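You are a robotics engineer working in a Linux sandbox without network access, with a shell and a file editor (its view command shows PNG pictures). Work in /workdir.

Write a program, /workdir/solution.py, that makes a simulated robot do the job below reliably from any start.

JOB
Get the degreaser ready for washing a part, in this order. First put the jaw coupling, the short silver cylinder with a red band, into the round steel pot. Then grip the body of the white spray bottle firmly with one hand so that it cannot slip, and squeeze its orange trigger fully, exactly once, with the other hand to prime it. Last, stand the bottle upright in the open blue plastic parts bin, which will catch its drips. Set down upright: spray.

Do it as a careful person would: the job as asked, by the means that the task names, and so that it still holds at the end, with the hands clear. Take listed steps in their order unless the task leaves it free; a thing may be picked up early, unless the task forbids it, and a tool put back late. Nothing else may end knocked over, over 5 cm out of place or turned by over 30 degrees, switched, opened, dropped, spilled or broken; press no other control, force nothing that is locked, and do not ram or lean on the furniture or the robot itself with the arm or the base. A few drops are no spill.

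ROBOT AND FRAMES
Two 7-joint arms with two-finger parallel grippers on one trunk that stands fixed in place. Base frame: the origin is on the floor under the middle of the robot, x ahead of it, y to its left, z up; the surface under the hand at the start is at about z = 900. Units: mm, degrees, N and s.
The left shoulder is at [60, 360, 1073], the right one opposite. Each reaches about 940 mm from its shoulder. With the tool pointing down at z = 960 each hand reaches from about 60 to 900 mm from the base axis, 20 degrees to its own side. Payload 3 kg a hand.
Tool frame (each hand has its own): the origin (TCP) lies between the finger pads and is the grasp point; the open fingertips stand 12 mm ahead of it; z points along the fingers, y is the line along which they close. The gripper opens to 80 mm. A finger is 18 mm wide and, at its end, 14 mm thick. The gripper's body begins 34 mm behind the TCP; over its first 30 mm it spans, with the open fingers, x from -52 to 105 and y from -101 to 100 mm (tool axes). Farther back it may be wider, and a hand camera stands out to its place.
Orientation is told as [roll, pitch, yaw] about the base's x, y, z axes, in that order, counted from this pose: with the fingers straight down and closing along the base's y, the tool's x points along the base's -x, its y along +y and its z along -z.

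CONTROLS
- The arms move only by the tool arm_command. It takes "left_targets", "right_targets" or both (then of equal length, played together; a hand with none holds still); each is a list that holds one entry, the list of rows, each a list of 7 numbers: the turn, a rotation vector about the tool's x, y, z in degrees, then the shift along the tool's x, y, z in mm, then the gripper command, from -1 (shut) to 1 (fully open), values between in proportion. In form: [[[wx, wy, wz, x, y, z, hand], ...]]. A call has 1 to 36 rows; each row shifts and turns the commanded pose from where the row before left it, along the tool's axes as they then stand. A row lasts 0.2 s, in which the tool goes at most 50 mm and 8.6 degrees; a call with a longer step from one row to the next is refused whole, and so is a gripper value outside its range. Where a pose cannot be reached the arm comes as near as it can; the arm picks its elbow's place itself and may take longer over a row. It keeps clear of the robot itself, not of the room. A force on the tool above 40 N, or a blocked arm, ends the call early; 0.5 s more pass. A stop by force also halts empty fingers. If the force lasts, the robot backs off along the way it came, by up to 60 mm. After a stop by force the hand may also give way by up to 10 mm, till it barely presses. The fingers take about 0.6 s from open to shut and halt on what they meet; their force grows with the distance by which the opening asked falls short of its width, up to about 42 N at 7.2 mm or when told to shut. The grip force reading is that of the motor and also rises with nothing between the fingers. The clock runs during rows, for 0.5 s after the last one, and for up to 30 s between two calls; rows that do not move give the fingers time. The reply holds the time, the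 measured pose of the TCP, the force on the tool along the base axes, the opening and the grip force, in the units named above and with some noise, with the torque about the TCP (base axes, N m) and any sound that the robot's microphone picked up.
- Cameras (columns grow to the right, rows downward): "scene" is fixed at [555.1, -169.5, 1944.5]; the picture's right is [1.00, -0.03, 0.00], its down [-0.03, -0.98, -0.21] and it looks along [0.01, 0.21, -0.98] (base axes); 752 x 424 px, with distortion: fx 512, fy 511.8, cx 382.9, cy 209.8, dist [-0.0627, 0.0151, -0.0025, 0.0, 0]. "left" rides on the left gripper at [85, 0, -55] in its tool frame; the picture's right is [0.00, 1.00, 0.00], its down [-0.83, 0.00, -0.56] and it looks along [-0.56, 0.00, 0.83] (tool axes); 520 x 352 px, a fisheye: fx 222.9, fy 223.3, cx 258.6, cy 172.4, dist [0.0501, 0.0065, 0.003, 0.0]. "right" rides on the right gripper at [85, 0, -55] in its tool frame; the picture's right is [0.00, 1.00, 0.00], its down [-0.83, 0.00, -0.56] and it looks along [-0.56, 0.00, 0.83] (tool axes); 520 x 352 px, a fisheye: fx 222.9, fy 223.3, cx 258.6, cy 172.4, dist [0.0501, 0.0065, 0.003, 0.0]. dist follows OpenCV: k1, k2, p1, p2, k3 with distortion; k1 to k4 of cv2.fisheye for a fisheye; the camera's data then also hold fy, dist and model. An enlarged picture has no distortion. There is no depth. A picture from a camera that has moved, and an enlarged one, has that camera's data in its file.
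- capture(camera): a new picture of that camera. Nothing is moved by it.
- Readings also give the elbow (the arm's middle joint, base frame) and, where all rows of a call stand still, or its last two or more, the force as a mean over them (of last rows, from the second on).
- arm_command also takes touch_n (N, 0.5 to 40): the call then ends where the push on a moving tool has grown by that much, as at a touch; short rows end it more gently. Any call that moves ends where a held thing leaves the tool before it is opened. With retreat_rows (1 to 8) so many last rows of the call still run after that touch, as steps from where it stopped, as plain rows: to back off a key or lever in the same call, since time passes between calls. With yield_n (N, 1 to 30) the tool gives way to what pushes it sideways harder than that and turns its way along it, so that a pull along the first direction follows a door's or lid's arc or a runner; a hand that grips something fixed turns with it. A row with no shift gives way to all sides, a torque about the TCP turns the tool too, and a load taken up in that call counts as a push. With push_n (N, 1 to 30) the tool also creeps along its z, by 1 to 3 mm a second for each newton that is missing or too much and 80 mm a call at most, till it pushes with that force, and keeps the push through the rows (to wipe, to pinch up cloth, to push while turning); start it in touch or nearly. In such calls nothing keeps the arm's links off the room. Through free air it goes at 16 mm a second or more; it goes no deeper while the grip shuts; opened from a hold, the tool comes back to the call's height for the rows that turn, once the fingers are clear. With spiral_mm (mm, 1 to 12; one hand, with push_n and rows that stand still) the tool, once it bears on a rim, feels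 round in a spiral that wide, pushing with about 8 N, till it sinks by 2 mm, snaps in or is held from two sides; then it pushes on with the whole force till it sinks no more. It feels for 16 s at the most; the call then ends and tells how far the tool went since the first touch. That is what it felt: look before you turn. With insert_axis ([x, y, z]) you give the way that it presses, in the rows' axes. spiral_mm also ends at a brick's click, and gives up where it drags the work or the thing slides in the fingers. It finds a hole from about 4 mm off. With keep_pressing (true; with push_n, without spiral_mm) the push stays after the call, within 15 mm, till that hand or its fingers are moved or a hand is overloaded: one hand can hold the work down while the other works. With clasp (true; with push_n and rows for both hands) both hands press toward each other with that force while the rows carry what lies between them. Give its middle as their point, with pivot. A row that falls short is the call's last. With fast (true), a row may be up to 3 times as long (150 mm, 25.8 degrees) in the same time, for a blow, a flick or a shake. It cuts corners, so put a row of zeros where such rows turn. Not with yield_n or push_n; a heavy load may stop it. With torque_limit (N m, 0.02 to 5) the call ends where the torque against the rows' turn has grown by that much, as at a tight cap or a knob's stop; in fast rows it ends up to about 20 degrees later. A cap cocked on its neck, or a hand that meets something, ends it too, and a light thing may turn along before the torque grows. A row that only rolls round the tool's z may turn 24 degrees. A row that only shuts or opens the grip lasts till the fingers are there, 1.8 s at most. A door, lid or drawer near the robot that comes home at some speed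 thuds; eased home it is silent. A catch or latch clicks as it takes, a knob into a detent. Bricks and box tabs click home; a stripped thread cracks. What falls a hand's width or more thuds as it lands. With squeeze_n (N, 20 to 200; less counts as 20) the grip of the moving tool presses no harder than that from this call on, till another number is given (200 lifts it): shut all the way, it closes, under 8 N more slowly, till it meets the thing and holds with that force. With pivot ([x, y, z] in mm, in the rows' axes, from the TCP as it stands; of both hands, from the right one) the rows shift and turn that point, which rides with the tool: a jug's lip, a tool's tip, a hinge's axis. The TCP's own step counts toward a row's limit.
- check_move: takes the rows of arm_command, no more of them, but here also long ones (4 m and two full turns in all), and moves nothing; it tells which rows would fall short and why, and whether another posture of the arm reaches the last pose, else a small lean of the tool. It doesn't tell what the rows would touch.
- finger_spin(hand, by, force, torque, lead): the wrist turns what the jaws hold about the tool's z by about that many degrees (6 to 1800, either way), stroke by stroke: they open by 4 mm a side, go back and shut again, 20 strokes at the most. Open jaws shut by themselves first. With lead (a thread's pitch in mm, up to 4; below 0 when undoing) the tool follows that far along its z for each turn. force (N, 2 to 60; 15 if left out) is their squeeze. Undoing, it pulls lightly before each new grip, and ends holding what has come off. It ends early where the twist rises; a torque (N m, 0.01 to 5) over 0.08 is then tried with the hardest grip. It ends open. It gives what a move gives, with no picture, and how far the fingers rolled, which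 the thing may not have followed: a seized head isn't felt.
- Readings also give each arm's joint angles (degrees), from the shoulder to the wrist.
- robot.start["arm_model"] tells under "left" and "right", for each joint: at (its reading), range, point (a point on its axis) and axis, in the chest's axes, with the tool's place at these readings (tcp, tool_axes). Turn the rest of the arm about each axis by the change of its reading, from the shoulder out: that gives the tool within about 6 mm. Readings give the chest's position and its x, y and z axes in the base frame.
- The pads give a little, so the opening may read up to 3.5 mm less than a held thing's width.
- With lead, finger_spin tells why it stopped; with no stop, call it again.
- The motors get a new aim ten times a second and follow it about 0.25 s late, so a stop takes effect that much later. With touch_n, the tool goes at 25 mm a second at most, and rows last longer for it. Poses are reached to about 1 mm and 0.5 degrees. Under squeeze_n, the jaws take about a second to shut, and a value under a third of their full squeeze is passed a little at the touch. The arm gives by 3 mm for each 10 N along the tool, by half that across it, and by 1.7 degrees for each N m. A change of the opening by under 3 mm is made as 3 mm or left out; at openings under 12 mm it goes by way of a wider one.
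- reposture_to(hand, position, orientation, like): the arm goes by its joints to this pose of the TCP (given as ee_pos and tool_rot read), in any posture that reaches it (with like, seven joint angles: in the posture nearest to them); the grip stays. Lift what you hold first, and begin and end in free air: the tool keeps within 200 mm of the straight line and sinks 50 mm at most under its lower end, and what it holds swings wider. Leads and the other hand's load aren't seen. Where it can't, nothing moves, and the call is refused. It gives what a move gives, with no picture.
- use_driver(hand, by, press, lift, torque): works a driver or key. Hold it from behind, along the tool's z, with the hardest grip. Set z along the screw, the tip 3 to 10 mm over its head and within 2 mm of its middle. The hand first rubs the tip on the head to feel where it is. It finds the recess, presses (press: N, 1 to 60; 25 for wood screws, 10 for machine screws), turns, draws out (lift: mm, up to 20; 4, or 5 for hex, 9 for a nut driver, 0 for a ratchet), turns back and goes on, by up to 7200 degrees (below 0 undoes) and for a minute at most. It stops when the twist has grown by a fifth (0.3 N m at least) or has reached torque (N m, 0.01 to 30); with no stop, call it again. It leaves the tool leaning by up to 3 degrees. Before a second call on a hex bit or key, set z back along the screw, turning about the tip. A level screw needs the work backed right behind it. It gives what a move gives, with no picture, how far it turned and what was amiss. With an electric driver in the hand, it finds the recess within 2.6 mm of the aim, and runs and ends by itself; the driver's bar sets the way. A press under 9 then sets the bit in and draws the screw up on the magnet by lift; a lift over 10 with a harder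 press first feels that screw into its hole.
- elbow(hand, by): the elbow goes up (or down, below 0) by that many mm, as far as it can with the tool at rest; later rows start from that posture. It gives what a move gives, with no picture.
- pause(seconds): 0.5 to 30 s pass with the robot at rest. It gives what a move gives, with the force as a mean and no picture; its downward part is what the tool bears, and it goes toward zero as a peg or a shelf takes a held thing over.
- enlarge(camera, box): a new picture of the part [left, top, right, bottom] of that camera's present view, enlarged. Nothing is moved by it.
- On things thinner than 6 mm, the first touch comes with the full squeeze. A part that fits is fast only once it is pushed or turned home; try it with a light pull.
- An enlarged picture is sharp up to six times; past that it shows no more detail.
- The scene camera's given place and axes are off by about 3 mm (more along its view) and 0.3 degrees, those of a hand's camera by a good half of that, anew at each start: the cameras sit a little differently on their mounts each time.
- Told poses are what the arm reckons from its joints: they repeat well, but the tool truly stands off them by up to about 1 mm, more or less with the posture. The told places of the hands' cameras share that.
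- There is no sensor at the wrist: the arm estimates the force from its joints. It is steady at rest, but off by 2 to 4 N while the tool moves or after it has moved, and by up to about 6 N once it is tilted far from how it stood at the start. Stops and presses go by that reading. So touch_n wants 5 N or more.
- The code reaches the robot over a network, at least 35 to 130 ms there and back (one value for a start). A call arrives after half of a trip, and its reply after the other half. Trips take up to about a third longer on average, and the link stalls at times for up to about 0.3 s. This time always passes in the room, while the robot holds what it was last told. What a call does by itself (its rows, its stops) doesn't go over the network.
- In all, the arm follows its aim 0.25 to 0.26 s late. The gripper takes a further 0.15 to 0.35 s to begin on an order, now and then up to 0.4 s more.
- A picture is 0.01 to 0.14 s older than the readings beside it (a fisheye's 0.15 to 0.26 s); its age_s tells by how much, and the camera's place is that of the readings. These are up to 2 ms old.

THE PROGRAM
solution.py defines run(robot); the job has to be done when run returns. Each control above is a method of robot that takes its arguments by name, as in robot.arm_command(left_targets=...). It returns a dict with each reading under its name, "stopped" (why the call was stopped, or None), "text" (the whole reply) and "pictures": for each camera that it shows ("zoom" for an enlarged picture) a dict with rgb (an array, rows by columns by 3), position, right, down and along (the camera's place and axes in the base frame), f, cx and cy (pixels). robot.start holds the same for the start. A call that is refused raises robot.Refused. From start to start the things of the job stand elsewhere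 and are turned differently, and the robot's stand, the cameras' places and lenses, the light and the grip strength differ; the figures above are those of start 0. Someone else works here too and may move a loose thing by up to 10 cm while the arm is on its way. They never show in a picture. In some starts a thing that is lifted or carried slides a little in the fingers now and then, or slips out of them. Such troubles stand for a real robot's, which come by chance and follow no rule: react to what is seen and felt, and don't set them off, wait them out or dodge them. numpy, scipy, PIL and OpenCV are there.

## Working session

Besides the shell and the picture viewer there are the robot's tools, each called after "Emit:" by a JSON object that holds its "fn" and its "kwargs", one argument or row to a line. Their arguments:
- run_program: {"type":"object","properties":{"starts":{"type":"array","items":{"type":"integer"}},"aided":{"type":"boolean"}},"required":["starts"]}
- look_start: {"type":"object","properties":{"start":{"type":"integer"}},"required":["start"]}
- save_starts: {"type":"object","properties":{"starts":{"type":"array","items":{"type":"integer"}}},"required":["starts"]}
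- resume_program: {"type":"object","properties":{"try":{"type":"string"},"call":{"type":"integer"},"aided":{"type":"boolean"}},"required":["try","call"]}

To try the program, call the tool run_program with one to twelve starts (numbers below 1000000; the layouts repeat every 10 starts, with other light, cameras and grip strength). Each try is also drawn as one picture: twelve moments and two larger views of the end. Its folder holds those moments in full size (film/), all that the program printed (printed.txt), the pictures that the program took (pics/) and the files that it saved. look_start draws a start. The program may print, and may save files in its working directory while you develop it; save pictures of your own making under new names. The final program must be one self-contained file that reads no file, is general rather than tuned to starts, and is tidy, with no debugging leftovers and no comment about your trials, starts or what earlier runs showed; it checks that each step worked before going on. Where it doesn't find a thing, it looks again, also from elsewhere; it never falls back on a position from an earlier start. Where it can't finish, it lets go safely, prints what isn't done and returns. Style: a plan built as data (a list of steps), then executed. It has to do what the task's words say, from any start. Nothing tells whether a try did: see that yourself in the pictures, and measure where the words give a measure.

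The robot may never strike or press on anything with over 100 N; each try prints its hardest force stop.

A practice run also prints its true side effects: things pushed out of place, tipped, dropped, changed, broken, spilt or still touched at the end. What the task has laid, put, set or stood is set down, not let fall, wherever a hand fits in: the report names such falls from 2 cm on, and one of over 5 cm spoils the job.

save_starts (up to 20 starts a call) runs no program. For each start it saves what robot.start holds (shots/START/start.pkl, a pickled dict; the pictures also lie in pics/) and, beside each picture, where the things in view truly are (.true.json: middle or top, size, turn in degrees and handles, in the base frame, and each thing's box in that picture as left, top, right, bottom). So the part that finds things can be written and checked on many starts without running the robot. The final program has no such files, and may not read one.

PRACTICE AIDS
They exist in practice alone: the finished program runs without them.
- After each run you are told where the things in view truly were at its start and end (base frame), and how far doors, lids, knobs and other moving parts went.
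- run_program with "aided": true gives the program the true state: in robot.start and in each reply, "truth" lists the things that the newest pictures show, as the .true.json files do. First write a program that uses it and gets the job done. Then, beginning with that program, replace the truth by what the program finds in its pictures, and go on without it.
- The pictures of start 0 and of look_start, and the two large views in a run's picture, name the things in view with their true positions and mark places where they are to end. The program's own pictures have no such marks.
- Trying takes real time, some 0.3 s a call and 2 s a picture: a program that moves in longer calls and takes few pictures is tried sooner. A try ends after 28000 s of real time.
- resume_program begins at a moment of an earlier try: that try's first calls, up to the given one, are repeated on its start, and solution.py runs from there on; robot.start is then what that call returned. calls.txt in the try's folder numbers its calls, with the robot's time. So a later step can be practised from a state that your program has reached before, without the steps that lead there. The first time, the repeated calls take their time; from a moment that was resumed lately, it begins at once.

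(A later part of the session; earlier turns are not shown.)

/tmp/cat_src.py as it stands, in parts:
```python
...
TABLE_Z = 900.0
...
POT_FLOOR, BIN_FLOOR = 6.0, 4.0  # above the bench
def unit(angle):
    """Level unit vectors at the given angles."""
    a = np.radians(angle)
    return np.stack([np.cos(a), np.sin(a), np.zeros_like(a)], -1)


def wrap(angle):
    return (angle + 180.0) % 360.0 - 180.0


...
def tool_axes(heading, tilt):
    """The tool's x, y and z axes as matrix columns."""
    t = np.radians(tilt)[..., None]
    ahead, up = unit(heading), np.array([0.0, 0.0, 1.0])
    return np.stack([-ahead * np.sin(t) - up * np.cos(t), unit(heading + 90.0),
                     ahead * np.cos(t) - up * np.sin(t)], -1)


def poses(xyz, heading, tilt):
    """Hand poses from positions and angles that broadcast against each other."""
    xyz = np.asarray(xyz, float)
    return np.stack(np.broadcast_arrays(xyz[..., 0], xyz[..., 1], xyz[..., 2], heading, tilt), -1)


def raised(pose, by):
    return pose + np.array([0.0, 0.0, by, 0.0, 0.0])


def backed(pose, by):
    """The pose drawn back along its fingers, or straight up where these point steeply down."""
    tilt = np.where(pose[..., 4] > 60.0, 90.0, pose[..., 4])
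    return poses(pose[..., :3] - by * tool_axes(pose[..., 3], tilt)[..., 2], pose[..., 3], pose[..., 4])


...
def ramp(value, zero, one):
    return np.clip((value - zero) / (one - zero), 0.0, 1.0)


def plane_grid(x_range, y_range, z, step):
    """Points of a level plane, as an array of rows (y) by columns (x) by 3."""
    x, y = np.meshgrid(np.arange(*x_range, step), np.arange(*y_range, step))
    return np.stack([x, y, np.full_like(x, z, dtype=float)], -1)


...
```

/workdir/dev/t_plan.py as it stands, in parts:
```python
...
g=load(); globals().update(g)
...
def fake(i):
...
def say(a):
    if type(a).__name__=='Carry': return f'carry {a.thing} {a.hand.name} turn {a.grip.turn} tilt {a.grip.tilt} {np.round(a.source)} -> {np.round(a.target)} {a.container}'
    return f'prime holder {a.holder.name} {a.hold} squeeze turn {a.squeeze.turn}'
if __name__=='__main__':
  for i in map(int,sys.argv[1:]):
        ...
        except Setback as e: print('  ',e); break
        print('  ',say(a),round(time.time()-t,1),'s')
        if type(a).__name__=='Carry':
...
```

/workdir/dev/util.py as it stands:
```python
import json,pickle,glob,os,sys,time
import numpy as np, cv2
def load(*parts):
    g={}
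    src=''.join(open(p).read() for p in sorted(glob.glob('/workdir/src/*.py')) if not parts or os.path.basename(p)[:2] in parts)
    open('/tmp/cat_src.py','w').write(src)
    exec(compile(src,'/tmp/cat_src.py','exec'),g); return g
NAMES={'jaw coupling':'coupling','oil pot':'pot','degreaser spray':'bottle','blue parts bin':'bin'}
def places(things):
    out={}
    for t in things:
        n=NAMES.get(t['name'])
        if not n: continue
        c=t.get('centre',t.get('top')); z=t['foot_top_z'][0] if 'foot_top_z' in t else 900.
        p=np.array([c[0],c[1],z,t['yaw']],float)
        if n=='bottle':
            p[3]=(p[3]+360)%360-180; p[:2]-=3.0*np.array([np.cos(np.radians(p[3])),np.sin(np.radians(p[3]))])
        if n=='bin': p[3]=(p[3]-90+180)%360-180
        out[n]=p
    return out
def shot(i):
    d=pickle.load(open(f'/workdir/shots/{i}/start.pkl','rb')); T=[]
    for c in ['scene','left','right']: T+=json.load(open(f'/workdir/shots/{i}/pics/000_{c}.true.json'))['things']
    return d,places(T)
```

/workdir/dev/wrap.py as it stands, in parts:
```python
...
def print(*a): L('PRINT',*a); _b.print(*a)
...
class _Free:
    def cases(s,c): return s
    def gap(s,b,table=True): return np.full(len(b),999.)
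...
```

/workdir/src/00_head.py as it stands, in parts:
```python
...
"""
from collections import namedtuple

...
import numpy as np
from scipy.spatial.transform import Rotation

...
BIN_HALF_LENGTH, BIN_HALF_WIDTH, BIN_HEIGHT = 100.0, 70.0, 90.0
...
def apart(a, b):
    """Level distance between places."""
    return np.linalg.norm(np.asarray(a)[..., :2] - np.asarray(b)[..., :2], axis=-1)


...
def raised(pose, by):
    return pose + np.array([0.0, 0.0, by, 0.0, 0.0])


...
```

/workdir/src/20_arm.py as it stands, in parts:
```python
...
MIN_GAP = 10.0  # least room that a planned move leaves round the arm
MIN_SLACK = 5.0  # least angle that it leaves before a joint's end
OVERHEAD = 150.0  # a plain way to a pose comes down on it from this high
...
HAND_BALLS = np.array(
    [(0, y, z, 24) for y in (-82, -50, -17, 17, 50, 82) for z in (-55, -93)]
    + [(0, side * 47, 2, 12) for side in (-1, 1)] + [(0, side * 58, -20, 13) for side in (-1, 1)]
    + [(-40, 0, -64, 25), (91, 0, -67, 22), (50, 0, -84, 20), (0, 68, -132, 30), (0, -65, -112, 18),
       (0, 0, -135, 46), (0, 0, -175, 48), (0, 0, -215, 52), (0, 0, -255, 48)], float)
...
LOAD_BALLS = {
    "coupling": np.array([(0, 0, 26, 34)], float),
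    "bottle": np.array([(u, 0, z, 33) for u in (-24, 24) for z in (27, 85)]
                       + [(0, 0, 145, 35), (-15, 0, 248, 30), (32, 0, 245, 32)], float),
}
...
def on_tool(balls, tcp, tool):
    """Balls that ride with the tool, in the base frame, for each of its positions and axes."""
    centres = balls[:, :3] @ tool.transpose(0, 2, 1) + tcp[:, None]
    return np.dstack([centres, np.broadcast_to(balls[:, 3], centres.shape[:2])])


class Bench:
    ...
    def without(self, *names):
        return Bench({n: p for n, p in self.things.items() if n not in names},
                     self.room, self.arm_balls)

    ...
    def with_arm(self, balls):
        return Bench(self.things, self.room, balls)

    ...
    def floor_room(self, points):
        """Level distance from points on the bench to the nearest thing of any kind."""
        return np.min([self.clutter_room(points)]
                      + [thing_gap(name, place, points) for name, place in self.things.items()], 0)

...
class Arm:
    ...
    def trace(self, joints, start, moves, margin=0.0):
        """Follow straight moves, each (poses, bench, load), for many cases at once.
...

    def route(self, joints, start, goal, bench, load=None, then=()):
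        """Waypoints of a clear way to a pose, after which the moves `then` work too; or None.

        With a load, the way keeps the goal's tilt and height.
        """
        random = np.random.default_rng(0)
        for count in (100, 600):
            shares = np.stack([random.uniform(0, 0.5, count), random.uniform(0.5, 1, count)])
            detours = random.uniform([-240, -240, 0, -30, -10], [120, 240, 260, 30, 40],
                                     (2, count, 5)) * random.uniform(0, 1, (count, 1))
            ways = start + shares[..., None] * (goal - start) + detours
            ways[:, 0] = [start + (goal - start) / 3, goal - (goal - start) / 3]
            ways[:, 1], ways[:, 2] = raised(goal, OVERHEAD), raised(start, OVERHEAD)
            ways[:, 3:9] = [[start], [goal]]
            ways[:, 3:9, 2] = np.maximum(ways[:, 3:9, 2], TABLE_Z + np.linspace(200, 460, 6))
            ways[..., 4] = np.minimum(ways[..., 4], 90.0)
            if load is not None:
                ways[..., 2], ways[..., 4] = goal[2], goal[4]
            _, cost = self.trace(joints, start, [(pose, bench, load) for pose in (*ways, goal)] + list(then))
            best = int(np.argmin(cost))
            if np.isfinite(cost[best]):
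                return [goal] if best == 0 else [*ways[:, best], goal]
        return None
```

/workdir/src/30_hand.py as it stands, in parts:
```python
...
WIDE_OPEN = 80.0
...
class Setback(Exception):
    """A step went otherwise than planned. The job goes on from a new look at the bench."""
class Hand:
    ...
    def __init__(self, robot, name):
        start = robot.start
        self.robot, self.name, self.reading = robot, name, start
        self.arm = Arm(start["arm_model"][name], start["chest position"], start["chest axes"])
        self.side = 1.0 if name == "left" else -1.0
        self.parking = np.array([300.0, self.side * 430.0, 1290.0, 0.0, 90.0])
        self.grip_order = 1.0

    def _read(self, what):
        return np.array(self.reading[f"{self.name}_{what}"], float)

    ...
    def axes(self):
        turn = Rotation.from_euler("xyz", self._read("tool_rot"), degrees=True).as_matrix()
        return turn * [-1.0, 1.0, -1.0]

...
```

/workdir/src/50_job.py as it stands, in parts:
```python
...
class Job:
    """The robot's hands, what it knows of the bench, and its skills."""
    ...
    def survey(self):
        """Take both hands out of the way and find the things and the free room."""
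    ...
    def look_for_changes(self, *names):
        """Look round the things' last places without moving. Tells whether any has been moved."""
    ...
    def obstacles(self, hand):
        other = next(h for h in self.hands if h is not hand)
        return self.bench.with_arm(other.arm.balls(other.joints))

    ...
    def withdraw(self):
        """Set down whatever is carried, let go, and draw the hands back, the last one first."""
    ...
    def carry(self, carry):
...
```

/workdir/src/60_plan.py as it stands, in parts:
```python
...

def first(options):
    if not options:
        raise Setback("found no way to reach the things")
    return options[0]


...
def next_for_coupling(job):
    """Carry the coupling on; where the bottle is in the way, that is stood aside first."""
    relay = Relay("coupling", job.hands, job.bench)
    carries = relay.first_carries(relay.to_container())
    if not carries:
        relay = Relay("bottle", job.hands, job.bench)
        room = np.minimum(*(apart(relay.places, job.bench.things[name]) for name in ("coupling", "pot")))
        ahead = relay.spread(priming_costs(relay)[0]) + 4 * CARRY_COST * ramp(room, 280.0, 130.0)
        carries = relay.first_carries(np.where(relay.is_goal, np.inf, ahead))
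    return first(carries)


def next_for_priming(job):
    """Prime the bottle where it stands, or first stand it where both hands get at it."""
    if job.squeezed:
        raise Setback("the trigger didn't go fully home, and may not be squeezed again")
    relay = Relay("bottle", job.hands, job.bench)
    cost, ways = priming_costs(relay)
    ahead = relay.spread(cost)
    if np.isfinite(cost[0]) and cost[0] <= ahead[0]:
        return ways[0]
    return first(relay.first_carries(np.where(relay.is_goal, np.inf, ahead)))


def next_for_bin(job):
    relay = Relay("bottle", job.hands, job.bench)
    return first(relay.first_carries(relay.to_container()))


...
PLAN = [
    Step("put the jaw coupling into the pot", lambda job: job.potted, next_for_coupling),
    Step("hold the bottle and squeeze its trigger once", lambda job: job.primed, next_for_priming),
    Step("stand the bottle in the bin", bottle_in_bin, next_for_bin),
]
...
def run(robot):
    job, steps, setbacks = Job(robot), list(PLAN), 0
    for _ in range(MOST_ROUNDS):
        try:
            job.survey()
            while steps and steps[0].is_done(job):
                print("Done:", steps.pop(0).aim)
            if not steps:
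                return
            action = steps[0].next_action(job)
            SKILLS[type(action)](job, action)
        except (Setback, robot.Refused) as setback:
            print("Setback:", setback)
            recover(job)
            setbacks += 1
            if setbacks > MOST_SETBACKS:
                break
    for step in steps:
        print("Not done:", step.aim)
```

```bash
cd /workdir; cp -r src /tmp/src_v1; cat > src/40_planner.py <<'E'
# --------------------------------------------------------------------------------------------
# Choosing hands, grips and places
# --------------------------------------------------------------------------------------------

# A part that is gripped: the openings with which the fingers go round it and let go of it, the
# openings that they read on it, and how far below the grip they go in
Part = namedtuple("Part", "name entry loose widths dip")
HUB = Part("coupling", WIDE_OPEN, 0.0, (33.0, 58.0), 0.0)
NECK = Part("bottle's neck", 58.0, 41.0, (24.0, 37.0), 7.0)
HEAD = Part("bottle's head", 62.0, 46.0, (16.0, 30.0), 0.0)
BODY = Part("bottle's body", WIDE_OPEN, WIDE_OPEN, (46.0, 62.0), 0.0)
TRIGGER = Part("fully drawn trigger", WIDE_OPEN, WIDE_OPEN, (42.0, 53.5), 0.0)

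# Where the pads' middle goes in the thing's frame, the hand's heading against the thing's yaw,
# its tilt, and a cost for a grip that is less sure
Grip = namedtuple("Grip", "part u z turn tilt cost", defaults=[0.0])
Carry = namedtuple("Carry", "thing hand grip source target container")
Prime = namedtuple("Prime", "holder hold squeezer squeeze")

CARRYING_GRIPS = {
    "coupling": [Grip(HUB, 0, 51, 0, 90), Grip(HUB, 0, 52, 0, 75, cost=5.0)],
    "bottle": [Grip(NECK, 0, 190, side * turn, tilt)
               for side in (-1, 1) for turn, tilt in ((85, 10), (70, 15), (75, 20), (50, 10))]
              + [Grip(HEAD, 0, 255, 0, 42, cost=HEAD_COST), Grip(HEAD, 6, 258, 180, 54, cost=HEAD_COST)],
}
BODY_GRIP = Grip(BODY, -27, 98, 0, 30)
TRIGGER_GRIPS = [Grip(TRIGGER, 15.5, 205.5, side * 90, 15) for side in (-1, 1)]
CONTAINER = {"coupling": "pot", "bottle": "bin"}
LIFTS = {"coupling": (105.0, 300.0), "bottle": (32.0, 70.0, 116.0)}
STANDOFF = 110.0  # from where a hand goes straight in
PAD_MIDDLE = 3.0  # ahead of the TCP
CARRY_COST = 12.0
LATER_MARGIN = 4.0  # more room and slack, asked of places where a thing doesn't stand yet


def grip_pose(place, grip):
    heading = wrap(place[..., 3] + grip.turn)
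    fingers = tool_axes(heading, np.full_like(heading, grip.tilt))[..., 2]
    pads = place[..., :3] + grip.u * unit(place[..., 3]) + [0.0, 0.0, grip.z]
    return poses(pads - PAD_MIDDLE * fingers, heading, grip.tilt)


def held_place(pose, grip):
    """The place of a thing that a hand at this pose holds."""
    place = np.array([0.0, 0.0, 0.0, wrap(pose[3] - grip.turn)])
    place[:3] = (pose - grip_pose(place, grip))[:3]
    return place


def load_balls(name, grip):
    """Balls that cover a gripped thing, in the tool's axes."""
    pose, balls = grip_pose(np.zeros(4), grip), LOAD_BALLS[name]
    return np.column_stack([(balls[:, :3] - pose[:3]) @ tool_axes(pose[3], pose[4]), balls[:, 3]])


def turned_about(points, yaws):
    """Places at each of the points with each of the yaws."""
    return np.array([(*point[:3], yaw) for point in points for yaw in yaws], float).reshape(-1, 4)


def places_inside(name, container):
    """The ways in which a thing may stand in its container."""
    if name == "coupling":
        return turned_about([container[:3] + [0, 0, POT_FLOOR]], range(-120, 121, 15))
    yaws = [container[3] + end + skew for end in (0, 180) for skew in range(-36, 37, 12)]
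    return turned_about([container[:3] + [0, 0, BIN_FLOOR]], yaws)


def way_in(hand, name, target, bench):
    """Waypoints from which a hand can go straight in to a pose at a thing; or None."""
    return hand.arm.route(hand.joints, hand.pose, backed(target, STANDOFF), bench,
                          then=[(target, bench.without(name), None)])


def way_over(carry, joints, start, bench):
    """Waypoints that take a held thing over its target, no higher than need be; or None."""
    arm, bench = carry.hand.arm, bench.without(carry.thing)
    load, down = load_balls(carry.thing, carry.grip), grip_pose(carry.target, carry.grip)
    inside = bench.without("pot") if carry.container == "pot" else bench
    for lift in LIFTS[carry.thing]:
        over = raised(down, lift)
        up = raised(start, over[2] - start[2])
        lifted, cost = arm.trace(joints, start, [(up, bench, load)])
        hanging = on_tool(load, over[None, :3], tool_axes(over[None, 3], over[None, 4]))
        if np.isfinite(cost[0]) and bench.gap(hanging, table=False)[0] > MIN_GAP:
            way = arm.route(lifted, up, over, bench, load,
                            then=[(down, inside, None), (backed(down, STANDOFF), inside, None)])
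            if way is not None:
                return [up, *way]
    return None


def workable(carry, bench):
    """Whether a whole carry can be made, from where its hand is."""
    hand, target = carry.hand, grip_pose(carry.source, carry.grip)
    way = way_in(hand, carry.thing, target, bench)
    if way is None:
        return False
    free = bench.without(carry.thing)
    joints, _ = hand.arm.trace(hand.joints, hand.pose, [(pose, free, None) for pose in (*way, target)])
    return way_over(carry, joints, target, bench) is not None


def reach(hand, targets, bench, margin, last_bench=None, lift=0.0):
    """The joints and the cost with which a parked hand gets to each pose by a plain way.

    It must also be able to rise from there by `lift`.
    """
    joints, cost = np.zeros((len(targets), 7)), np.full(len(targets), np.inf)
    offset = targets[:, :3] - hand.arm.shoulder
    outward = np.degrees(np.arctan2(offset[:, 1], offset[:, 0]))
    likely = (abs(wrap(targets[:, 3] - outward)) < 110.0) & (np.linalg.norm(offset, axis=1) < 1000.0)
    for overhead in (OVERHEAD, 0.0):
        left = likely & np.isinf(cost)
        before, outer, inner = backed(targets[left], STANDOFF), bench.cases(left), (last_bench or bench).cases(left)
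        moves = [(raised(before, overhead), outer, None), (before, outer, None),
                 (targets[left], inner, None), (raised(targets[left], lift), inner, None)]
        joints[left], cost[left] = hand.arm.trace(hand.joints, hand.pose, moves, margin)
    return joints, cost


class Relay:
    """The carries that can bring a thing from where it is, over free spots, into its container."""

    def __init__(self, name, hands, bench):
        self.name, self.hands, self.bench = name, hands, bench.without(name)
        now, round_thing = bench.things[name], name == "coupling"
        self.sources = turned_about([now], range(-120, 121, 15) if round_thing else [now[3]])
        spots = plane_grid((480, 860), (-330, 340), TABLE_Z, 45.0).reshape(-1, 3)
        self.spots = turned_about(spots[self.bench.floor_room(spots) > 80.0],
                                  range(-90, 91, 45) if round_thing else range(-180, 180, 20))
        self.goals = places_inside(name, bench.things[CONTAINER[name]])
        self.places = np.vstack([self.sources, self.spots, self.goals])
        number = np.arange(len(self.places))
        self.is_source = number < len(self.sources)
        self.is_goal = number >= len(self.sources) + len(self.spots)
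        self.links = [self._links(hand, grip) for hand in hands for grip in CARRYING_GRIPS[name]]

    def _links(self, hand, grip):
        """The places that a hand can serve with a grip, and the cost of each carry between them."""
        bench, lifts = self.bench, LIFTS[self.name]
        inside, over_rim = (bench.without("pot"), lifts[0]) if self.name == "coupling" else (bench, lifts[-1])
        joints, cost = map(np.concatenate, zip(
            reach(hand, grip_pose(self.sources, grip), bench, 0.0, lift=lifts[0]),
            reach(hand, grip_pose(self.spots, grip), bench, LATER_MARGIN, lift=lifts[0]),
            reach(hand, grip_pose(self.goals, grip), bench, 0.0, inside, over_rim)))
        served = np.flatnonzero(np.isfinite(cost))
        swing = abs(joints[served, None] - joints[served])
        costs = CARRY_COST + grip.cost + cost[served, None] + cost[served] + 0.5 * swing.sum(-1)
        costs[swing.max(-1, initial=0.0) > 2.4] = np.inf
        return hand, grip, served, costs

    def spread(self, ending):
        """The cost from each place on, given the cost of ending up at each."""
        ahead = ending.copy()
        for _ in range(3):
            for _, _, served, costs in self.links:
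                onward = (costs + ahead[served]).min(1, initial=np.inf)
                ahead[served] = np.minimum(ahead[served], onward)
        return ahead

    def to_container(self):
        return self.spread(np.where(self.is_goal, 0.0, np.inf))

    def first_carries(self, ahead):
        """The carries from the present place that leave least to do, cheapest first."""
        options = []
        for hand, grip, served, costs in self.links:
            sources = self.is_source[served]
            total = costs[sources][:, ~sources] + ahead[served[~sources]]
            for best in np.argsort(total, axis=None)[:4]:
                i, j = np.unravel_index(best, total.shape)
                source, target = served[sources][i], served[~sources][j]
                container = CONTAINER[self.name] if self.is_goal[target] else None
                options.append((total[i, j], Carry(self.name, hand, grip, self.places[source],
                                                   self.places[target], container)))
        return [carry for cost, carry in sorted(options, key=lambda option: option[0]) if cost < np.inf]

    def primings(self):
        """For each place, the cost of priming the bottle there, and the way to do it."""
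        least, ways = np.full(len(self.places), np.inf), [None] * len(self.places)
        for places, first, margin in ((self.sources, 0, 0.0), (self.spots, len(self.sources), LATER_MARGIN)):
            for holder, squeezer in (self.hands, self.hands[::-1]):
                joints, cost = reach(holder, grip_pose(places, BODY_GRIP), self.bench, margin)
                held = np.flatnonzero(np.isfinite(cost))
                bench = self.bench.with_arm(holder.arm.balls(joints[held]))
                for squeeze in TRIGGER_GRIPS:
                    _, more = reach(squeezer, grip_pose(places[held], squeeze), bench, margin)
                    for i, total in zip(first + held, cost[held] + more):
                        if total < least[i]:
                            least[i], ways[i] = total, Prime(holder, BODY_GRIP, squeezer, squeeze)
        return least, ways


E
sed -i 's/^Part = namedtuple/HEAD_COST = 6.0\nPart = namedtuple/' src/40_planner.py
python - <<'E'
import re
p='/workdir/src/60_plan.py'; s=open(p).read()
s=s.replace('''def first(options):
    if not options:
        raise Setback("found no way to reach the things")
    return options[0]
''','''def first_workable(job, carries):
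    return next((carry for carry in carries[:12] if workable(carry, job.obstacles(carry.hand))), None)
''')
s=s.replace('''    carries = relay.first_carries(relay.to_container())
    if not carries:
''','''    carry = first_workable(job, relay.first_carries(relay.to_container()))
    if carry is None:
''')
s=s.replace('''        carries = relay.first_carries(np.where(relay.is_goal, np.inf, ahead))
    return first(carries)''','''        carry = first_workable(job, relay.first_carries(np.where(relay.is_goal, np.inf, ahead)))
    return carry''')
s=s.replace("return first(relay.first_carries(np.where(relay.is_goal, np.inf, ahead)))","return first_workable(job, relay.first_carries(np.where(relay.is_goal, np.inf, ahead)))")
s=s.replace("return first(relay.first_carries(relay.to_container()))","return first_workable(job, relay.first_carries(relay.to_container()))")
s=s.replace('''            action = steps[0].next_action(job)
''','''            action = steps[0].next_action(job)
            if action is None:
                raise Setback("found no way to reach the things")
''')
open(p,'w').write(s)
p='/workdir/dev/t_plan.py'; s=open(p).read()
s=s.replace("turn {a.grip.turn} tilt","{a.grip.part.name} turn {a.grip.turn} tilt").replace("{a.hold} squeeze","squeeze")
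s=s.replace("        print('  ',say(a)","        if a is None: print('   NO PLAN'); break\n        print('  ',say(a)")
open(p,'w').write(s)
E
(python dev/t_plan.py 0 1 2 3 4 > /tmp/p1.txt 2>&1 &  python dev/t_plan.py 5 6 7 8 9 > /tmp/p2.txt 2>&1; wait); cat /tmp/p1.txt /tmp/p2.txt
```

```text
== start 0 {'coupling': [775.0, -229.0, 900.0, 113.0], 'pot': [574.0, 49.0, 900.0, -29.0], 'bottle': [755.0, 116.0, 900.0, -179.0], 'bin': [635.0, 256.0, 900.0, 172.0]}
   carry coupling right coupling turn 0 tilt 90 [ 775. -229.  900.   15.] -> [574.  49. 906.  45.] pot 1.9 s
   carry bottle left bottle's head turn 180 tilt 54 [ 755.  116.  900. -179.] -> [ 660. -105.  900.  100.] None 10.0 s
   prime holder right squeeze turn -90 9.8 s
   carry bottle left bottle's neck turn -75 tilt 20 [ 660. -105.  900.  100.] -> [635. 256. 904. 136.] bin 9.2 s
== start 1 {'coupling': [690.0, -462.0, 900.0, 85.0], 'pot': [616.0, -112.0, 900.0, -19.0], 'bottle': [793.0, -220.0, 900.0, -1.0], 'bin': [626.0, 244.0, 900.0, 36.0]}
   carry coupling right coupling turn 0 tilt 90 [ 690. -462.  900.    0.] -> [ 616. -112.  906.   30.] pot 2.1 s
   carry bottle right bottle's neck turn 70 tilt 15 [ 793. -220.  900.   -1.] -> [ 570. -285.  900.   20.] None 12.7 s
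   prime holder left squeeze turn 90 12.0 s
   carry bottle right bottle's neck turn -75 tilt 20 [ 570. -285.  900.   20.] -> [626. 244. 904.  72.] bin 10.9 s
== start 2 {'coupling': [705.0, -166.0, 900.0, -61.0], 'pot': [559.0, 322.0, 900.0, 90.0], 'bottle': [818.0, -143.0, 900.0, 81.0], 'bin': [702.0, 117.0, 900.0, -110.0]}
   carry coupling left coupling turn 0 tilt 75 [ 705. -166.  900.  -30.] -> [559. 322. 906.  60.] pot 1.8 s
   prime holder right squeeze turn -90 10.8 s
   carry bottle left bottle's neck turn -75 tilt 20 [ 818. -143.  900.   81.] -> [660. -60. 900.  80.] None 12.0 s
   carry bottle left bottle's neck turn -75 tilt 20 [660. -60. 900.  80.] -> [702. 117. 904.  94.] bin 9.3 s
== start 3 {'coupling': [756.0, -225.0, 900.0, -11.0], 'pot': [569.0, 132.0, 900.0, -155.0], 'bottle': [802.0, 96.0, 900.0, 172.0], 'bin': [908.0, 296.0, 900.0, -88.0]}
   carry coupling right coupling turn 0 tilt 90 [ 756. -225.  900.    0.] -> [569. 132. 906.  45.] pot 2.1 s
   carry bottle left bottle's head turn 180 tilt 54 [802.  96. 900. 172.] -> [525. -15. 900. 100.] None 11.8 s
   prime holder right squeeze turn -90 11.3 s
   carry bottle left bottle's neck turn -75 tilt 20 [525. -15. 900. 100.] -> [908. 296. 904.  92.] bin 9.9 s
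== start 4 {'coupling': [713.0, -268.0, 900.0, -34.0], 'pot': [631.0, -39.0, 900.0, -26.0], 'bottle': [793.0, -145.0, 900.0, 105.0], 'bin': [849.0, 167.0, 900.0, -13.0]}
   carry coupling right coupling turn 0 tilt 90 [ 713. -268.  900.   15.] -> [631. -39. 906.  30.] pot 2.0 s
   carry bottle right bottle's neck turn -50 tilt 10 [ 793. -145.  900.  105.] -> [ 660. -195.  900.  100.] None 12.2 s
   carry bottle left bottle's neck turn -85 tilt 10 [ 660. -195.  900.  100.] -> [ 660. -195.  900.  100.] None 12.3 s
   carry bottle left bottle's neck turn -85 tilt 10 [ 660. -195.  900.  100.] -> [ 660. -195.  900.  100.] None 14.1 s
   carry bottle left bottle's neck turn -85 tilt 10 [ 660. -195.  900.  100.] -> [ 660. -195.  900.  100.] None 13.1 s
   carry bottle left bottle's neck turn -85 tilt 10 [ 660. -195.  900.  100.] -> [ 660. -195.  900.  100.] None 12.9 s
   carry bottle left bottle's neck turn -85 tilt 10 [ 660. -195.  900.  100.] -> [ 660. -195.  900.  100.] None 13.0 s
   carry bottle left bottle's neck turn -85 tilt 10 [ 660. -195.  900.  100.] -> [ 660. -195.  900.  100.] None 13.9 s
== start 5 {'coupling': [633.0, -123.0, 900.0, -78.0], 'pot': [642.0, 31.0, 900.0, 53.0], 'bottle': [755.0, -119.0, 900.0, 2.0], 'bin': [812.0, 240.0, 900.0, 110.0]}
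   carry coupling right coupling turn 0 tilt 90 [ 633. -123.  900.   45.] -> [642.  31. 906.  60.] pot 1.9 s
   prime holder left squeeze turn 90 12.3 s
   carry bottle left bottle's head turn 0 tilt 42 [ 755. -119.  900.    2.] -> [812. 240. 904. 326.] bin 10.7 s
== start 6 {'coupling': [773.0, -247.0, 900.0, -154.0], 'pot': [523.0, -22.0, 900.0, 19.0], 'bottle': [718.0, 122.0, 900.0, 3.0], 'bin': [502.0, 312.0, 900.0, 102.0]}
   carry coupling right coupling turn 0 tilt 90 [ 773. -247.  900.    0.] -> [523. -22. 906.  30.] pot 2.1 s
   prime holder left squeeze turn 90 13.2 s
   carry bottle left bottle's neck turn -70 tilt 15 [718. 122. 900.   3.] -> [502. 312. 904. 318.] bin 11.3 s
== start 7 {'coupling': [749.0, -318.0, 900.0, -164.0], 'pot': [695.0, -194.0, 900.0, -6.0], 'bottle': [572.0, -210.0, 900.0, -59.0], 'bin': [718.0, 249.0, 900.0, 54.0]}
   carry bottle left bottle's neck turn 70 tilt 15 [ 572. -210.  900.  -59.] -> [525. 255. 900. -20.] None 13.3 s
   carry coupling right coupling turn 0 tilt 90 [ 749. -318.  900.   75.] -> [ 695. -194.  906.   90.] pot 1.9 s
   prime holder right squeeze turn -90 11.4 s
   carry bottle left bottle's neck turn -75 tilt 20 [525. 255. 900. -20.] -> [718. 249. 904.  18.] bin 9.5 s
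== start 8 {'coupling': [649.0, 133.0, 900.0, -96.0], 'pot': [611.0, 271.0, 900.0, -123.0], 'bottle': [754.0, 92.0, 900.0, 34.0], 'bin': [874.0, 326.0, 900.0, 158.0]}
   carry coupling left coupling turn 0 tilt 90 [649. 133. 900.   0.] -> [611. 271. 906.  15.] pot 1.6 s
   prime holder right squeeze turn -90 10.4 s
   carry bottle left bottle's neck turn -75 tilt 20 [754.  92. 900.  34.] -> [874. 326. 904. 374.] bin 8.9 s
== start 9 {'coupling': [770.0, -253.0, 900.0, -48.0], 'pot': [469.0, 163.0, 900.0, 77.0], 'bottle': [703.0, -119.0, 900.0, 10.0], 'bin': [675.0, 209.0, 900.0, -105.0]}
   carry coupling right coupling turn 0 tilt 75 [ 770. -253.  900.  105.] -> [469. 163. 906. 120.] pot 1.9 s
   prime holder left squeeze turn 90 11.4 s
   carry bottle right bottle's neck turn -75 tilt 20 [ 703. -119.  900.   10.] -> [675. 209. 904.  63.] bin 9.9 s
```

```bash
cd /workdir; cat > /tmp/d1.py <<'E'
import sys; sys.path.insert(0,'/workdir/dev')
from t_plan import *
np.set_printoptions(precision=1,suppress=True,linewidth=200)
job=fake(4); del job.bench.things['coupling']; job.bench.things['bottle']=np.array([660.,-195,900,100])
r=Relay('bottle',job.hands,job.bench); c,w=r.primings(); tc=r.to_container()
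i=[k for k,p in enumerate(r.places) if np.allclose(p,r.places[0])]; print(i,c[i],tc[i])
for hand,grip,served,costs in r.links:
    for k in i:
        if k in served: print(hand.name,grip[1:],k,costs[list(served).index(k)][r.is_goal[served]].min(initial=999))
E
python /tmp/d1.py
```

```text
[0, 429] [ inf 18.2] [25.8 25.8]
left (0, 190, -85, 10, 0.0) 0 999.0
left (0, 190, -85, 10, 0.0) 429 999.0
left (0, 190, -70, 15, 0.0) 0 999.0
left (0, 190, -70, 15, 0.0) 429 999.0
left (0, 190, -75, 20, 0.0) 0 30.68538622814114
left (0, 190, -75, 20, 0.0) 429 29.68164807022502
left (6, 258, 180, 54, 6.0) 0 25.772858435504386
left (6, 258, 180, 54, 6.0) 429 25.772858435504386
right (0, 190, -50, 10, 0.0) 0 999.0
right (0, 190, -50, 10, 0.0) 429 999.0
right (0, 255, 0, 42, 6.0) 0 999.0
right (0, 255, 0, 42, 6.0) 429 999.0
```

```bash
cd /workdir; cat > src/40_planner.py <<'E'
# --------------------------------------------------------------------------------------------
# Choosing hands, grips and places
# --------------------------------------------------------------------------------------------

# A part that is gripped: the openings with which the fingers go round it and let go of it, the
# openings that they read on it, and how far below the grip they go in
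Part = namedtuple("Part", "name entry loose widths dip")
HUB = Part("coupling", WIDE_OPEN, 0.0, (33.0, 58.0), 0.0)
NECK = Part("bottle's neck", 58.0, 41.0, (24.0, 37.0), 7.0)
HEAD = Part("bottle's head", 62.0, 46.0, (16.0, 30.0), 0.0)
BODY = Part("bottle's body", WIDE_OPEN, WIDE_OPEN, (46.0, 62.0), 0.0)
TRIGGER = Part("fully drawn trigger", WIDE_OPEN, WIDE_OPEN, (42.0, 53.5), 0.0)
HEAD_COST = 6.0

# Where the pads' middle goes in the thing's frame, the hand's heading against the thing's yaw,
# its tilt, and a cost for a grip that is less sure
Grip = namedtuple("Grip", "part u z turn tilt cost", defaults=[0.0])
CARRYING_GRIPS = {
    "coupling": [Grip(HUB, 0, 51, 0, 90), Grip(HUB, 0, 52, 0, 75, cost=5.0)],
    "bottle": [Grip(NECK, 0, 190, side * turn, tilt)
               for side in (-1, 1) for turn, tilt in ((85, 10), (70, 15), (75, 20), (50, 10))]
              + [Grip(HEAD, 0, 255, 0, 42, cost=HEAD_COST), Grip(HEAD, 6, 258, 180, 54, cost=HEAD_COST)],
}
BODY_GRIP = Grip(BODY, -27, 98, 0, 30)
TRIGGER_GRIPS = [Grip(TRIGGER, 15.5, 205.5, side * 90, 15) for side in (-1, 1)]

# The actions. A hand comes to its standoff straight from its parking pose, or from overhead.
Grasp = namedtuple("Grasp", "hand grip overhead")
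Carry = namedtuple("Carry", "thing grasp source target container")
Prime = namedtuple("Prime", "hold squeeze")

CONTAINER = {"coupling": "pot", "bottle": "bin"}
LIFTS = {"coupling": (105.0, 300.0), "bottle": (32.0, 70.0, 116.0)}
STANDOFF = 110.0  # from where a hand goes straight in
PAD_MIDDLE = 3.0  # ahead of the TCP
CARRY_COST, SETBACK_COST = 12.0, 3.0
MARGIN_NOW, MARGIN_LATER = 3.0, 7.0  # more room and slack, asked of the next action and of later ones


def grip_pose(place, grip):
    heading = wrap(place[..., 3] + grip.turn)
    fingers = tool_axes(heading, np.full_like(heading, grip.tilt))[..., 2]
    pads = place[..., :3] + grip.u * unit(place[..., 3]) + [0.0, 0.0, grip.z]
    return poses(pads - PAD_MIDDLE * fingers, heading, grip.tilt)


def held_place(pose, grip):
    """The place of a thing that a hand at this pose holds."""
    place = np.array([0.0, 0.0, 0.0, wrap(pose[3] - grip.turn)])
    place[:3] = (pose - grip_pose(place, grip))[:3]
    return place


def load_balls(name, grip):
    """Balls that cover a gripped thing, in the tool's axes."""
    pose, balls = grip_pose(np.zeros(4), grip), LOAD_BALLS[name]
    return np.column_stack([(balls[:, :3] - pose[:3]) @ tool_axes(pose[3], pose[4]), balls[:, 3]])


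def turned_about(points, yaws):
    """Places at each of the points with each of the yaws."""
    return np.array([(*point[:3], yaw) for point in points for yaw in yaws], float).reshape(-1, 4)


def places_inside(name, container):
    """The ways in which a thing may stand in its container."""
    if name == "coupling":
        return turned_about([container[:3] + [0, 0, POT_FLOOR]], range(-120, 121, 15))
    yaws = [container[3] + end + skew for end in (0, 180) for skew in range(-36, 37, 12)]
    return turned_about([container[:3] + [0, 0, BIN_FLOOR]], yaws)


def moves_in(target, overhead, outer, inner):
    """The moves to a pose, with what they must keep clear of before and after the standoff."""
    before = backed(target, STANDOFF)
    return [(raised(before, overhead), outer, None), (before, outer, None), (target, inner, None)]


def way_over(carry, joints, start, bench, margin=0.0):
    """Waypoints that take a held thing over its target, no higher than need be; or None."""
    (hand, grip, _), bench = carry.grasp, bench.without(carry.thing)
    load, down = load_balls(carry.thing, grip), grip_pose(carry.target, grip)
    inside = bench.without("pot") if carry.container == "pot" else bench
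    for lift in LIFTS[carry.thing]:
        over = raised(down, lift)
        up = raised(start, over[2] - start[2])
        lifted, cost = hand.arm.trace(joints, start, [(up, bench, load)], margin)
        hanging = on_tool(load, over[None, :3], tool_axes(over[None, 3], over[None, 4]))
        if np.isfinite(cost[0]) and bench.gap(hanging, table=False)[0] > MIN_GAP + margin:
            then = [(down, inside, None), (backed(down, STANDOFF), inside, None)]
            way = hand.arm.route(lifted, up, over, bench, load, then, margin)
            if way is not None:
                return [up, *way]
    return None


def workable(carry, bench):
    """Whether a whole carry can be made by its parked hand."""
    hand, grip, overhead = carry.grasp
    target = grip_pose(carry.source, grip)
    moves = moves_in(target, overhead, bench, bench.without(carry.thing))
    joints, cost = hand.arm.trace(hand.joints, hand.pose, moves)
    return np.isfinite(cost[0]) and way_over(carry, joints, target, bench, MARGIN_NOW) is not None


def reach(hand, grip, places, bench, margin, inner=None, lift=0.0):
    """The ways in which a parked hand gets to grip a thing at the places, and can lift it.

    Gives for each way the number of the place, the overhead, the joints at the end and a cost.
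    """
    targets = grip_pose(places, grip)
    offset = targets[:, :3] - hand.arm.shoulder
    outward = np.degrees(np.arctan2(offset[:, 1], offset[:, 0]))
    likely = (abs(wrap(targets[:, 3] - outward)) < 110.0) & (np.linalg.norm(offset, axis=1) < 1000.0)
    number, overhead = np.tile(np.flatnonzero(likely), 2), np.repeat([OVERHEAD, 0.0], likely.sum())
    bench, inner = bench.cases(number), (inner or bench).cases(number)
    moves = moves_in(targets[number], overhead, bench, inner) + [(raised(targets[number], lift), inner, None)]
    joints, cost = hand.arm.trace(hand.joints, hand.pose, moves, margin)
    cost += np.where(overhead > 0, 0.0, 1.0) + (grip.cost + SETBACK_COST * hand.setbacks[grip]) / 2
    found = np.isfinite(cost)
    return number[found], overhead[found], joints[found], cost[found]


class Relay:
    """The carries that can bring a thing from where it is into its container.

    The places are the thing's present one, free spots on the bench (if asked for) and the goals.
    """

    def __init__(self, name, hands, bench, over_spots):
        self.name, self.hands, self.bench = name, hands, bench.without(name)
        now, round_thing = bench.things[name], name == "coupling"
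        self.sources = turned_about([now], range(-120, 121, 15) if round_thing else [now[3]])
        spots = plane_grid((480, 860), (-330, 340), TABLE_Z, 45.0).reshape(-1, 3)
        self.spots = turned_about(spots[(self.bench.floor_room(spots) > 80.0) & over_spots],
                                  range(-90, 91, 45) if round_thing else range(-180, 180, 20))
        self.goals = places_inside(name, bench.things[CONTAINER[name]])
        self.places = np.vstack([self.sources, self.spots, self.goals])
        number = np.arange(len(self.places))
        self.is_source = number < len(self.sources)
        self.is_goal = number >= len(self.sources) + len(self.spots)
        self.links = [self._links(hand, grip) for hand in hands for grip in CARRYING_GRIPS[name]]

    def _links(self, hand, grip):
        """The places that a hand can serve with a grip, and the cost of each carry between them."""
        bench, lifts = self.bench, LIFTS[self.name]
        inside, rim = (bench.without("pot"), lifts[0]) if self.name == "coupling" else (bench, lifts[-1])
        ways = [reach(hand, grip, self.sources, bench, MARGIN_NOW, lift=lifts[0]),
                reach(hand, grip, self.spots, bench, MARGIN_LATER, lift=lifts[0]),
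                reach(hand, grip, self.goals, bench, MARGIN_NOW, inside, rim)]
        ways[1][0][:] += len(self.sources)
        ways[2][0][:] += len(self.sources) + len(self.spots)
        served, overhead, joints, cost = map(np.concatenate, zip(*ways))
        costs = CARRY_COST + cost[:, None] + cost + 0.5 * cdist(joints, joints, "cityblock")
        costs[cdist(joints, joints, "chebyshev") > 2.4] = np.inf
        return hand, grip, served, overhead, costs

    def spread(self, ending):
        """The cost from each place on, given the cost of ending up at each."""
        ahead = ending.copy()
        for _ in range(3):
            for _, _, served, _, costs in self.links:
                np.minimum.at(ahead, served, (costs + ahead[served]).min(1, initial=np.inf))
        return ahead

    def to_container(self):
        return self.spread(np.where(self.is_goal, 0.0, np.inf))

    def first_carries(self, ahead):
        """The carries from the present place that leave least to do, each with the whole cost."""
        options = []
        for hand, grip, served, overhead, costs in self.links:
            total = np.where(self.is_source[served], np.inf, costs + ahead[served])[self.is_source[served]]
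            for best in np.argsort(total, axis=None)[:6]:
                i, j = np.unravel_index(best, total.shape)
                container = CONTAINER[self.name] if self.is_goal[served[j]] else None
                options.append((total[i, j], Carry(self.name, Grasp(hand, grip, overhead[i]),
                                                   *self.places[served[[i, j]]], container)))
        return options

    def primings(self, places, margin):
        """For each of the places, the cost of priming the bottle there, and the way to do it."""
        least, ways = np.full(len(places), np.inf), [None] * len(places)
        for holder, squeezer in (self.hands, self.hands[::-1]):
            held, overhead, joints, cost = reach(holder, BODY_GRIP, places, self.bench, margin)
            bench = self.bench.with_arm(holder.arm.balls(joints))
            for grip in TRIGGER_GRIPS:
                for i, over, _, more in zip(*reach(squeezer, grip, places[held], bench, margin)):
                    if cost[i] + more < least[held[i]]:
                        least[held[i]] = cost[i] + more
                        ways[held[i]] = Prime(Grasp(holder, BODY_GRIP, overhead[i]), Grasp(squeezer, grip, over))
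        return least, ways

    def to_container_primed(self):
        """The cost from each free spot on, for a bottle that has yet to be primed."""
        cost = np.full(len(self.places), np.inf)
        cost[~self.is_source & ~self.is_goal] = self.primings(self.spots, MARGIN_LATER)[0]
        ahead = self.spread(cost + np.minimum(self.to_container(), 10 * CARRY_COST))
        return np.where(self.is_goal, np.inf, ahead)


E
python - <<'E'
p='/workdir/src/00_head.py'; s=open(p).read()
s=s.replace("from collections import namedtuple","from collections import Counter, namedtuple")
s=s.replace("from scipy.spatial.transform","from scipy.spatial.distance import cdist\nfrom scipy.spatial.transform")
s=s.replace("    return pose + np.array([0.0, 0.0, by, 0.0, 0.0])","    return pose + np.multiply.outer(by, [0.0, 0.0, 1.0, 0.0, 0.0])")
open(p,'w').write(s)
p='/workdir/src/20_arm.py'; s=open(p).read()
s=s.replace("MIN_SLACK = 5.0","MIN_SLACK = 3.0")
s=s.replace("def route(self, joints, start, goal, bench, load=None, then=()):","def route(self, joints, start, goal, bench, load=None, then=(), margin=0.0):")
s=s.replace("""            _, cost = self.trace(joints, start, [(pose, bench, load) for pose in (*ways, goal)] + list(then))
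""","""            moves = [(pose, bench, load) for pose in (*ways, goal)] + list(then)
            _, cost = self.trace(joints, start, moves, margin)
""")
open(p,'w').write(s)
p='/workdir/src/30_hand.py'; s=open(p).read()
s=s.replace("        self.grip_order = 1.0\n\n    def _read","        self.grip_order = 1.0\n        self.setbacks = Counter()  # how often each of its grips has come to nothing\n\n    def _read")
open(p,'w').write(s)
E
cat > src/60_plan.py <<'E'
# --------------------------------------------------------------------------------------------
# The plan
# --------------------------------------------------------------------------------------------

def best_carry(job, options, at_most=np.inf):
    """The cheapest of the (cost, carry) options that can be made in full; or None."""
    cheapest = sorted((option for option in options if option[0] < at_most), key=lambda option: option[0])
    return next((carry for _, carry in cheapest[:12] if workable(carry, job.obstacles(carry.grasp.hand))), None)


def carry_to_container(job, name):
    """A carry straight into the container if there is a fair one, else the first of several."""
    for over_spots, at_most in ((False, 3.3 * CARRY_COST), (True, np.inf)):
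        relay = Relay(name, job.hands, job.bench, over_spots)
        carry = best_carry(job, relay.first_carries(relay.to_container()), at_most)
        if carry is not None:
            return carry
    return None


def next_for_coupling(job):
    """Carry the coupling on; where the bottle is in the way, that is stood aside first."""
    carry = carry_to_container(job, "coupling")
    if carry is None:
        relay = Relay("bottle", job.hands, job.bench, over_spots=True)
        room = np.minimum(*(apart(relay.places, job.bench.things[name]) for name in ("coupling", "pot")))
        ahead = relay.to_container_primed() + 4 * CARRY_COST * ramp(room, 280.0, 130.0)
        carry = best_carry(job, relay.first_carries(ahead))
    return carry


def next_for_priming(job):
    """Prime the bottle where it stands, or first stand it where both hands get at it with ease."""
    if job.squeezed:
        raise Setback("the trigger didn't go fully home, and may not be squeezed again")
    relay = Relay("bottle", job.hands, job.bench, over_spots=False)
    (cost,), (priming,) = relay.primings(relay.sources, MARGIN_NOW)
    if cost < 2.5 * CARRY_COST:
        return priming
    relay = Relay("bottle", job.hands, job.bench, over_spots=True)
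    return best_carry(job, relay.first_carries(relay.to_container_primed())) or priming


def next_for_bin(job):
    return carry_to_container(job, "bottle")


def bottle_in_bin(job):
    bottle, parts_bin = job.bench.things["bottle"], job.bench.things["bin"]
    offset = bottle[:3] - parts_bin[:3]
    return (abs(offset @ unit(parts_bin[3])) < BIN_HALF_LENGTH - 35.0
            and abs(offset @ unit(parts_bin[3] + 90.0)) < BIN_HALF_WIDTH - 25.0)


Step = namedtuple("Step", "aim is_done next_action")

PLAN = [
    Step("put the jaw coupling into the pot", lambda job: job.potted, next_for_coupling),
    Step("hold the bottle and squeeze its trigger once", lambda job: job.primed, next_for_priming),
    Step("stand the bottle in the bin", bottle_in_bin, next_for_bin),
]
SKILLS = {Carry: Job.carry, Prime: Job.prime}
MOST_ROUNDS, MOST_SETBACKS = 14, 5


def recover(job):
    """Let go of everything and note what has moved, so that the hands can leave safely."""
    try:
        job.withdraw()
        if job.bench is not None:
            job.look_for_changes(*job.bench.things)
    except Setback as setback:
        print("While letting go:", setback)


def run(robot):
    job, steps, setbacks = Job(robot), list(PLAN), 0
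    for _ in range(MOST_ROUNDS):
        try:
            job.survey()
            while steps and steps[0].is_done(job):
                print("Done:", steps.pop(0).aim)
            if not steps:
                return
            action = steps[0].next_action(job)
            if action is None:
                raise Setback("found no way to reach the things")
            SKILLS[type(action)](job, action)
        except (Setback, robot.Refused) as setback:
            print("Setback:", setback)
            recover(job)
            setbacks += 1
            if setbacks > MOST_SETBACKS:
                break
    for step in steps:
        print("Not done:", step.aim)
E
python - <<'E'
p='/workdir/dev/t_plan.py'; s=open(p).read()
a=s.index('def say'); b=s.index("if __name__")
s=s[:a]+'''def G(g): return f'{g.hand.name} {g.grip.part.name.split()[-1]} turn {g.grip.turn} tilt {g.grip.tilt} over {g.overhead:.0f}'
def say(a):
    if type(a).__name__=='Carry': return f'carry {a.thing} {G(a.grasp)} {np.round(a.source)} -> {np.round(a.target)} {a.container}'
    return f'prime {G(a.hold)} | {G(a.squeeze)}'
'''+s[b:]
open(p,'w').write(s)
E
export OMP_NUM_THREADS=1 OPENBLAS_NUM_THREADS=1; (python dev/t_plan.py 0 1 2 3 4 > /tmp/p1.txt 2>&1 &  python dev/t_plan.py 5 6 7 8 9 > /tmp/p2.txt 2>&1; wait); cat /tmp/p1.txt /tmp/p2.txt | cut -c1-150
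```

```text
== start 0 {'coupling': [775.0, -229.0, 900.0, 113.0], 'pot': [574.0, 49.0, 900.0, -29.0], 'bottle': [755.0, 116.0, 900.0, -179.0], 'bin': [635.0, 256
   carry coupling right coupling turn 0 tilt 90 over 0 [ 775. -229.  900.   15.] -> [574.  49. 906.  45.] pot 0.6 s
   NO PLAN
== start 1 {'coupling': [690.0, -462.0, 900.0, 85.0], 'pot': [616.0, -112.0, 900.0, -19.0], 'bottle': [793.0, -220.0, 900.0, -1.0], 'bin': [626.0, 244
   carry coupling right coupling turn 0 tilt 90 over 150 [ 690. -462.  900.    0.] -> [ 616. -112.  906.   30.] pot 0.5 s
   NO PLAN
== start 2 {'coupling': [705.0, -166.0, 900.0, -61.0], 'pot': [559.0, 322.0, 900.0, 90.0], 'bottle': [818.0, -143.0, 900.0, 81.0], 'bin': [702.0, 117.
   carry coupling left coupling turn 0 tilt 75 over 0 [ 705. -166.  900.  -30.] -> [559. 322. 906.  60.] pot 0.5 s
   prime right body turn 0 tilt 30 over 150 | left trigger turn -90 tilt 15 over 0 0.7 s
   NO PLAN
== start 3 {'coupling': [756.0, -225.0, 900.0, -11.0], 'pot': [569.0, 132.0, 900.0, -155.0], 'bottle': [802.0, 96.0, 900.0, 172.0], 'bin': [908.0, 296
   carry coupling right coupling turn 0 tilt 90 over 150 [ 756. -225.  900.    0.] -> [569. 132. 906.  45.] pot 0.6 s
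   NO PLAN
== start 4 {'coupling': [713.0, -268.0, 900.0, -34.0], 'pot': [631.0, -39.0, 900.0, -26.0], 'bottle': [793.0, -145.0, 900.0, 105.0], 'bin': [849.0, 16
   carry coupling right coupling turn 0 tilt 90 over 150 [ 713. -268.  900.   15.] -> [631. -39. 906.  30.] pot 0.6 s
   NO PLAN
== start 5 {'coupling': [633.0, -123.0, 900.0, -78.0], 'pot': [642.0, 31.0, 900.0, 53.0], 'bottle': [755.0, -119.0, 900.0, 2.0], 'bin': [812.0, 240.0,
   carry coupling right coupling turn 0 tilt 90 over 150 [ 633. -123.  900.   45.] -> [642.  31. 906.  60.] pot 0.5 s
   prime left body turn 0 tilt 30 over 0 | right trigger turn 90 tilt 15 over 150 0.9 s
   carry bottle right neck turn 50 tilt 10 over 150 [ 755. -119.  900.    2.] -> [ 570. -195.  900.   60.] None 13.2 s
   carry bottle left neck turn -75 tilt 20 over 150 [ 570. -195.  900.   60.] -> [812. 240. 904.  98.] bin 1.0 s
== start 6 {'coupling': [773.0, -247.0, 900.0, -154.0], 'pot': [523.0, -22.0, 900.0, 19.0], 'bottle': [718.0, 122.0, 900.0, 3.0], 'bin': [502.0, 312.0
   carry coupling right coupling turn 0 tilt 90 over 0 [ 773. -247.  900.    0.] -> [523. -22. 906.  30.] pot 0.6 s
   prime right body turn 0 tilt 30 over 150 | left trigger turn -90 tilt 15 over 150 0.9 s
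   carry bottle left head turn 0 tilt 42 over 150 [718. 122. 900.   3.] -> [502. 312. 904.  66.] bin 1.0 s
== start 7 {'coupling': [749.0, -318.0, 900.0, -164.0], 'pot': [695.0, -194.0, 900.0, -6.0], 'bottle': [572.0, -210.0, 900.0, -59.0], 'bin': [718.0, 2
   NO PLAN
== start 8 {'coupling': [649.0, 133.0, 900.0, -96.0], 'pot': [611.0, 271.0, 900.0, -123.0], 'bottle': [754.0, 92.0, 900.0, 34.0], 'bin': [874.0, 326.0
   carry coupling left coupling turn 0 tilt 75 over 150 [649. 133. 900. -30.] -> [611. 271. 906. -15.] pot 0.5 s
   prime right body turn 0 tilt 30 over 150 | left trigger turn -90 tilt 15 over 0 0.6 s
   carry bottle left neck turn -75 tilt 20 over 150 [754.  92. 900.  34.] -> [874. 326. 904. 374.] bin 0.7 s
== start 9 {'coupling': [770.0, -253.0, 900.0, -48.0], 'pot': [469.0, 163.0, 900.0, 77.0], 'bottle': [703.0, -119.0, 900.0, 10.0], 'bin': [675.0, 209.
   carry coupling right coupling turn 0 tilt 75 over 150 [ 770. -253.  900.   90.] -> [469. 163. 906. 120.] pot 0.5 s
   prime left body turn 0 tilt 30 over 150 | right trigger turn 90 tilt 15 over 0 0.9 s
   carry bottle right neck turn -75 tilt 20 over 150 [ 703. -119.  900.   10.] -> [675. 209. 904.  63.] bin 1.0 s
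```

```bash
cd /workdir; cat > /tmp/d1.py <<'E'
import sys; sys.path.insert(0,'/workdir/dev')
from t_plan import *
np.set_printoptions(precision=1,suppress=True,linewidth=200)
z=np.array([600,0,900,0.])
def hb(p): return on_tool(HAND_BALLS,p[None,:3],tool_axes(p[None,3],p[None,4]))[0]
A=hb(grip_pose(z,BODY_GRIP))
for g in TRIGGER_GRIPS:
    B=hb(grip_pose(z,g)); D=cdist(A[:,:3],B[:,:3])-A[:,3:]-B[:,3]; i,j=np.unravel_index(D.argmin(),D.shape); print(D.min(),HAND_BALLS[i],HAND_BALLS[j])
print((A[:,2]-A[:,3]).min()-900)
job=fake(0); del job.bench.things['coupling']
r=Relay('bottle',job.hands,job.bench,True)
for m in (0,3,4,5,6,7): print(m,np.isfinite(r.primings(r.spots,m)[0]).sum(),len(r.spots))
E
python /tmp/d1.py
```

```text
14.907050756170186 [-40.   0. -64.  25.] [  0. -47.   2.  12.]
14.907050756170186 [-40.   0. -64.  25.] [ 0. 47.  2. 12.]
32.1916882556161
0 167 1008
3 145 1008
4 114 1008
5 1 1008
6 0 1008
7 0 1008
```

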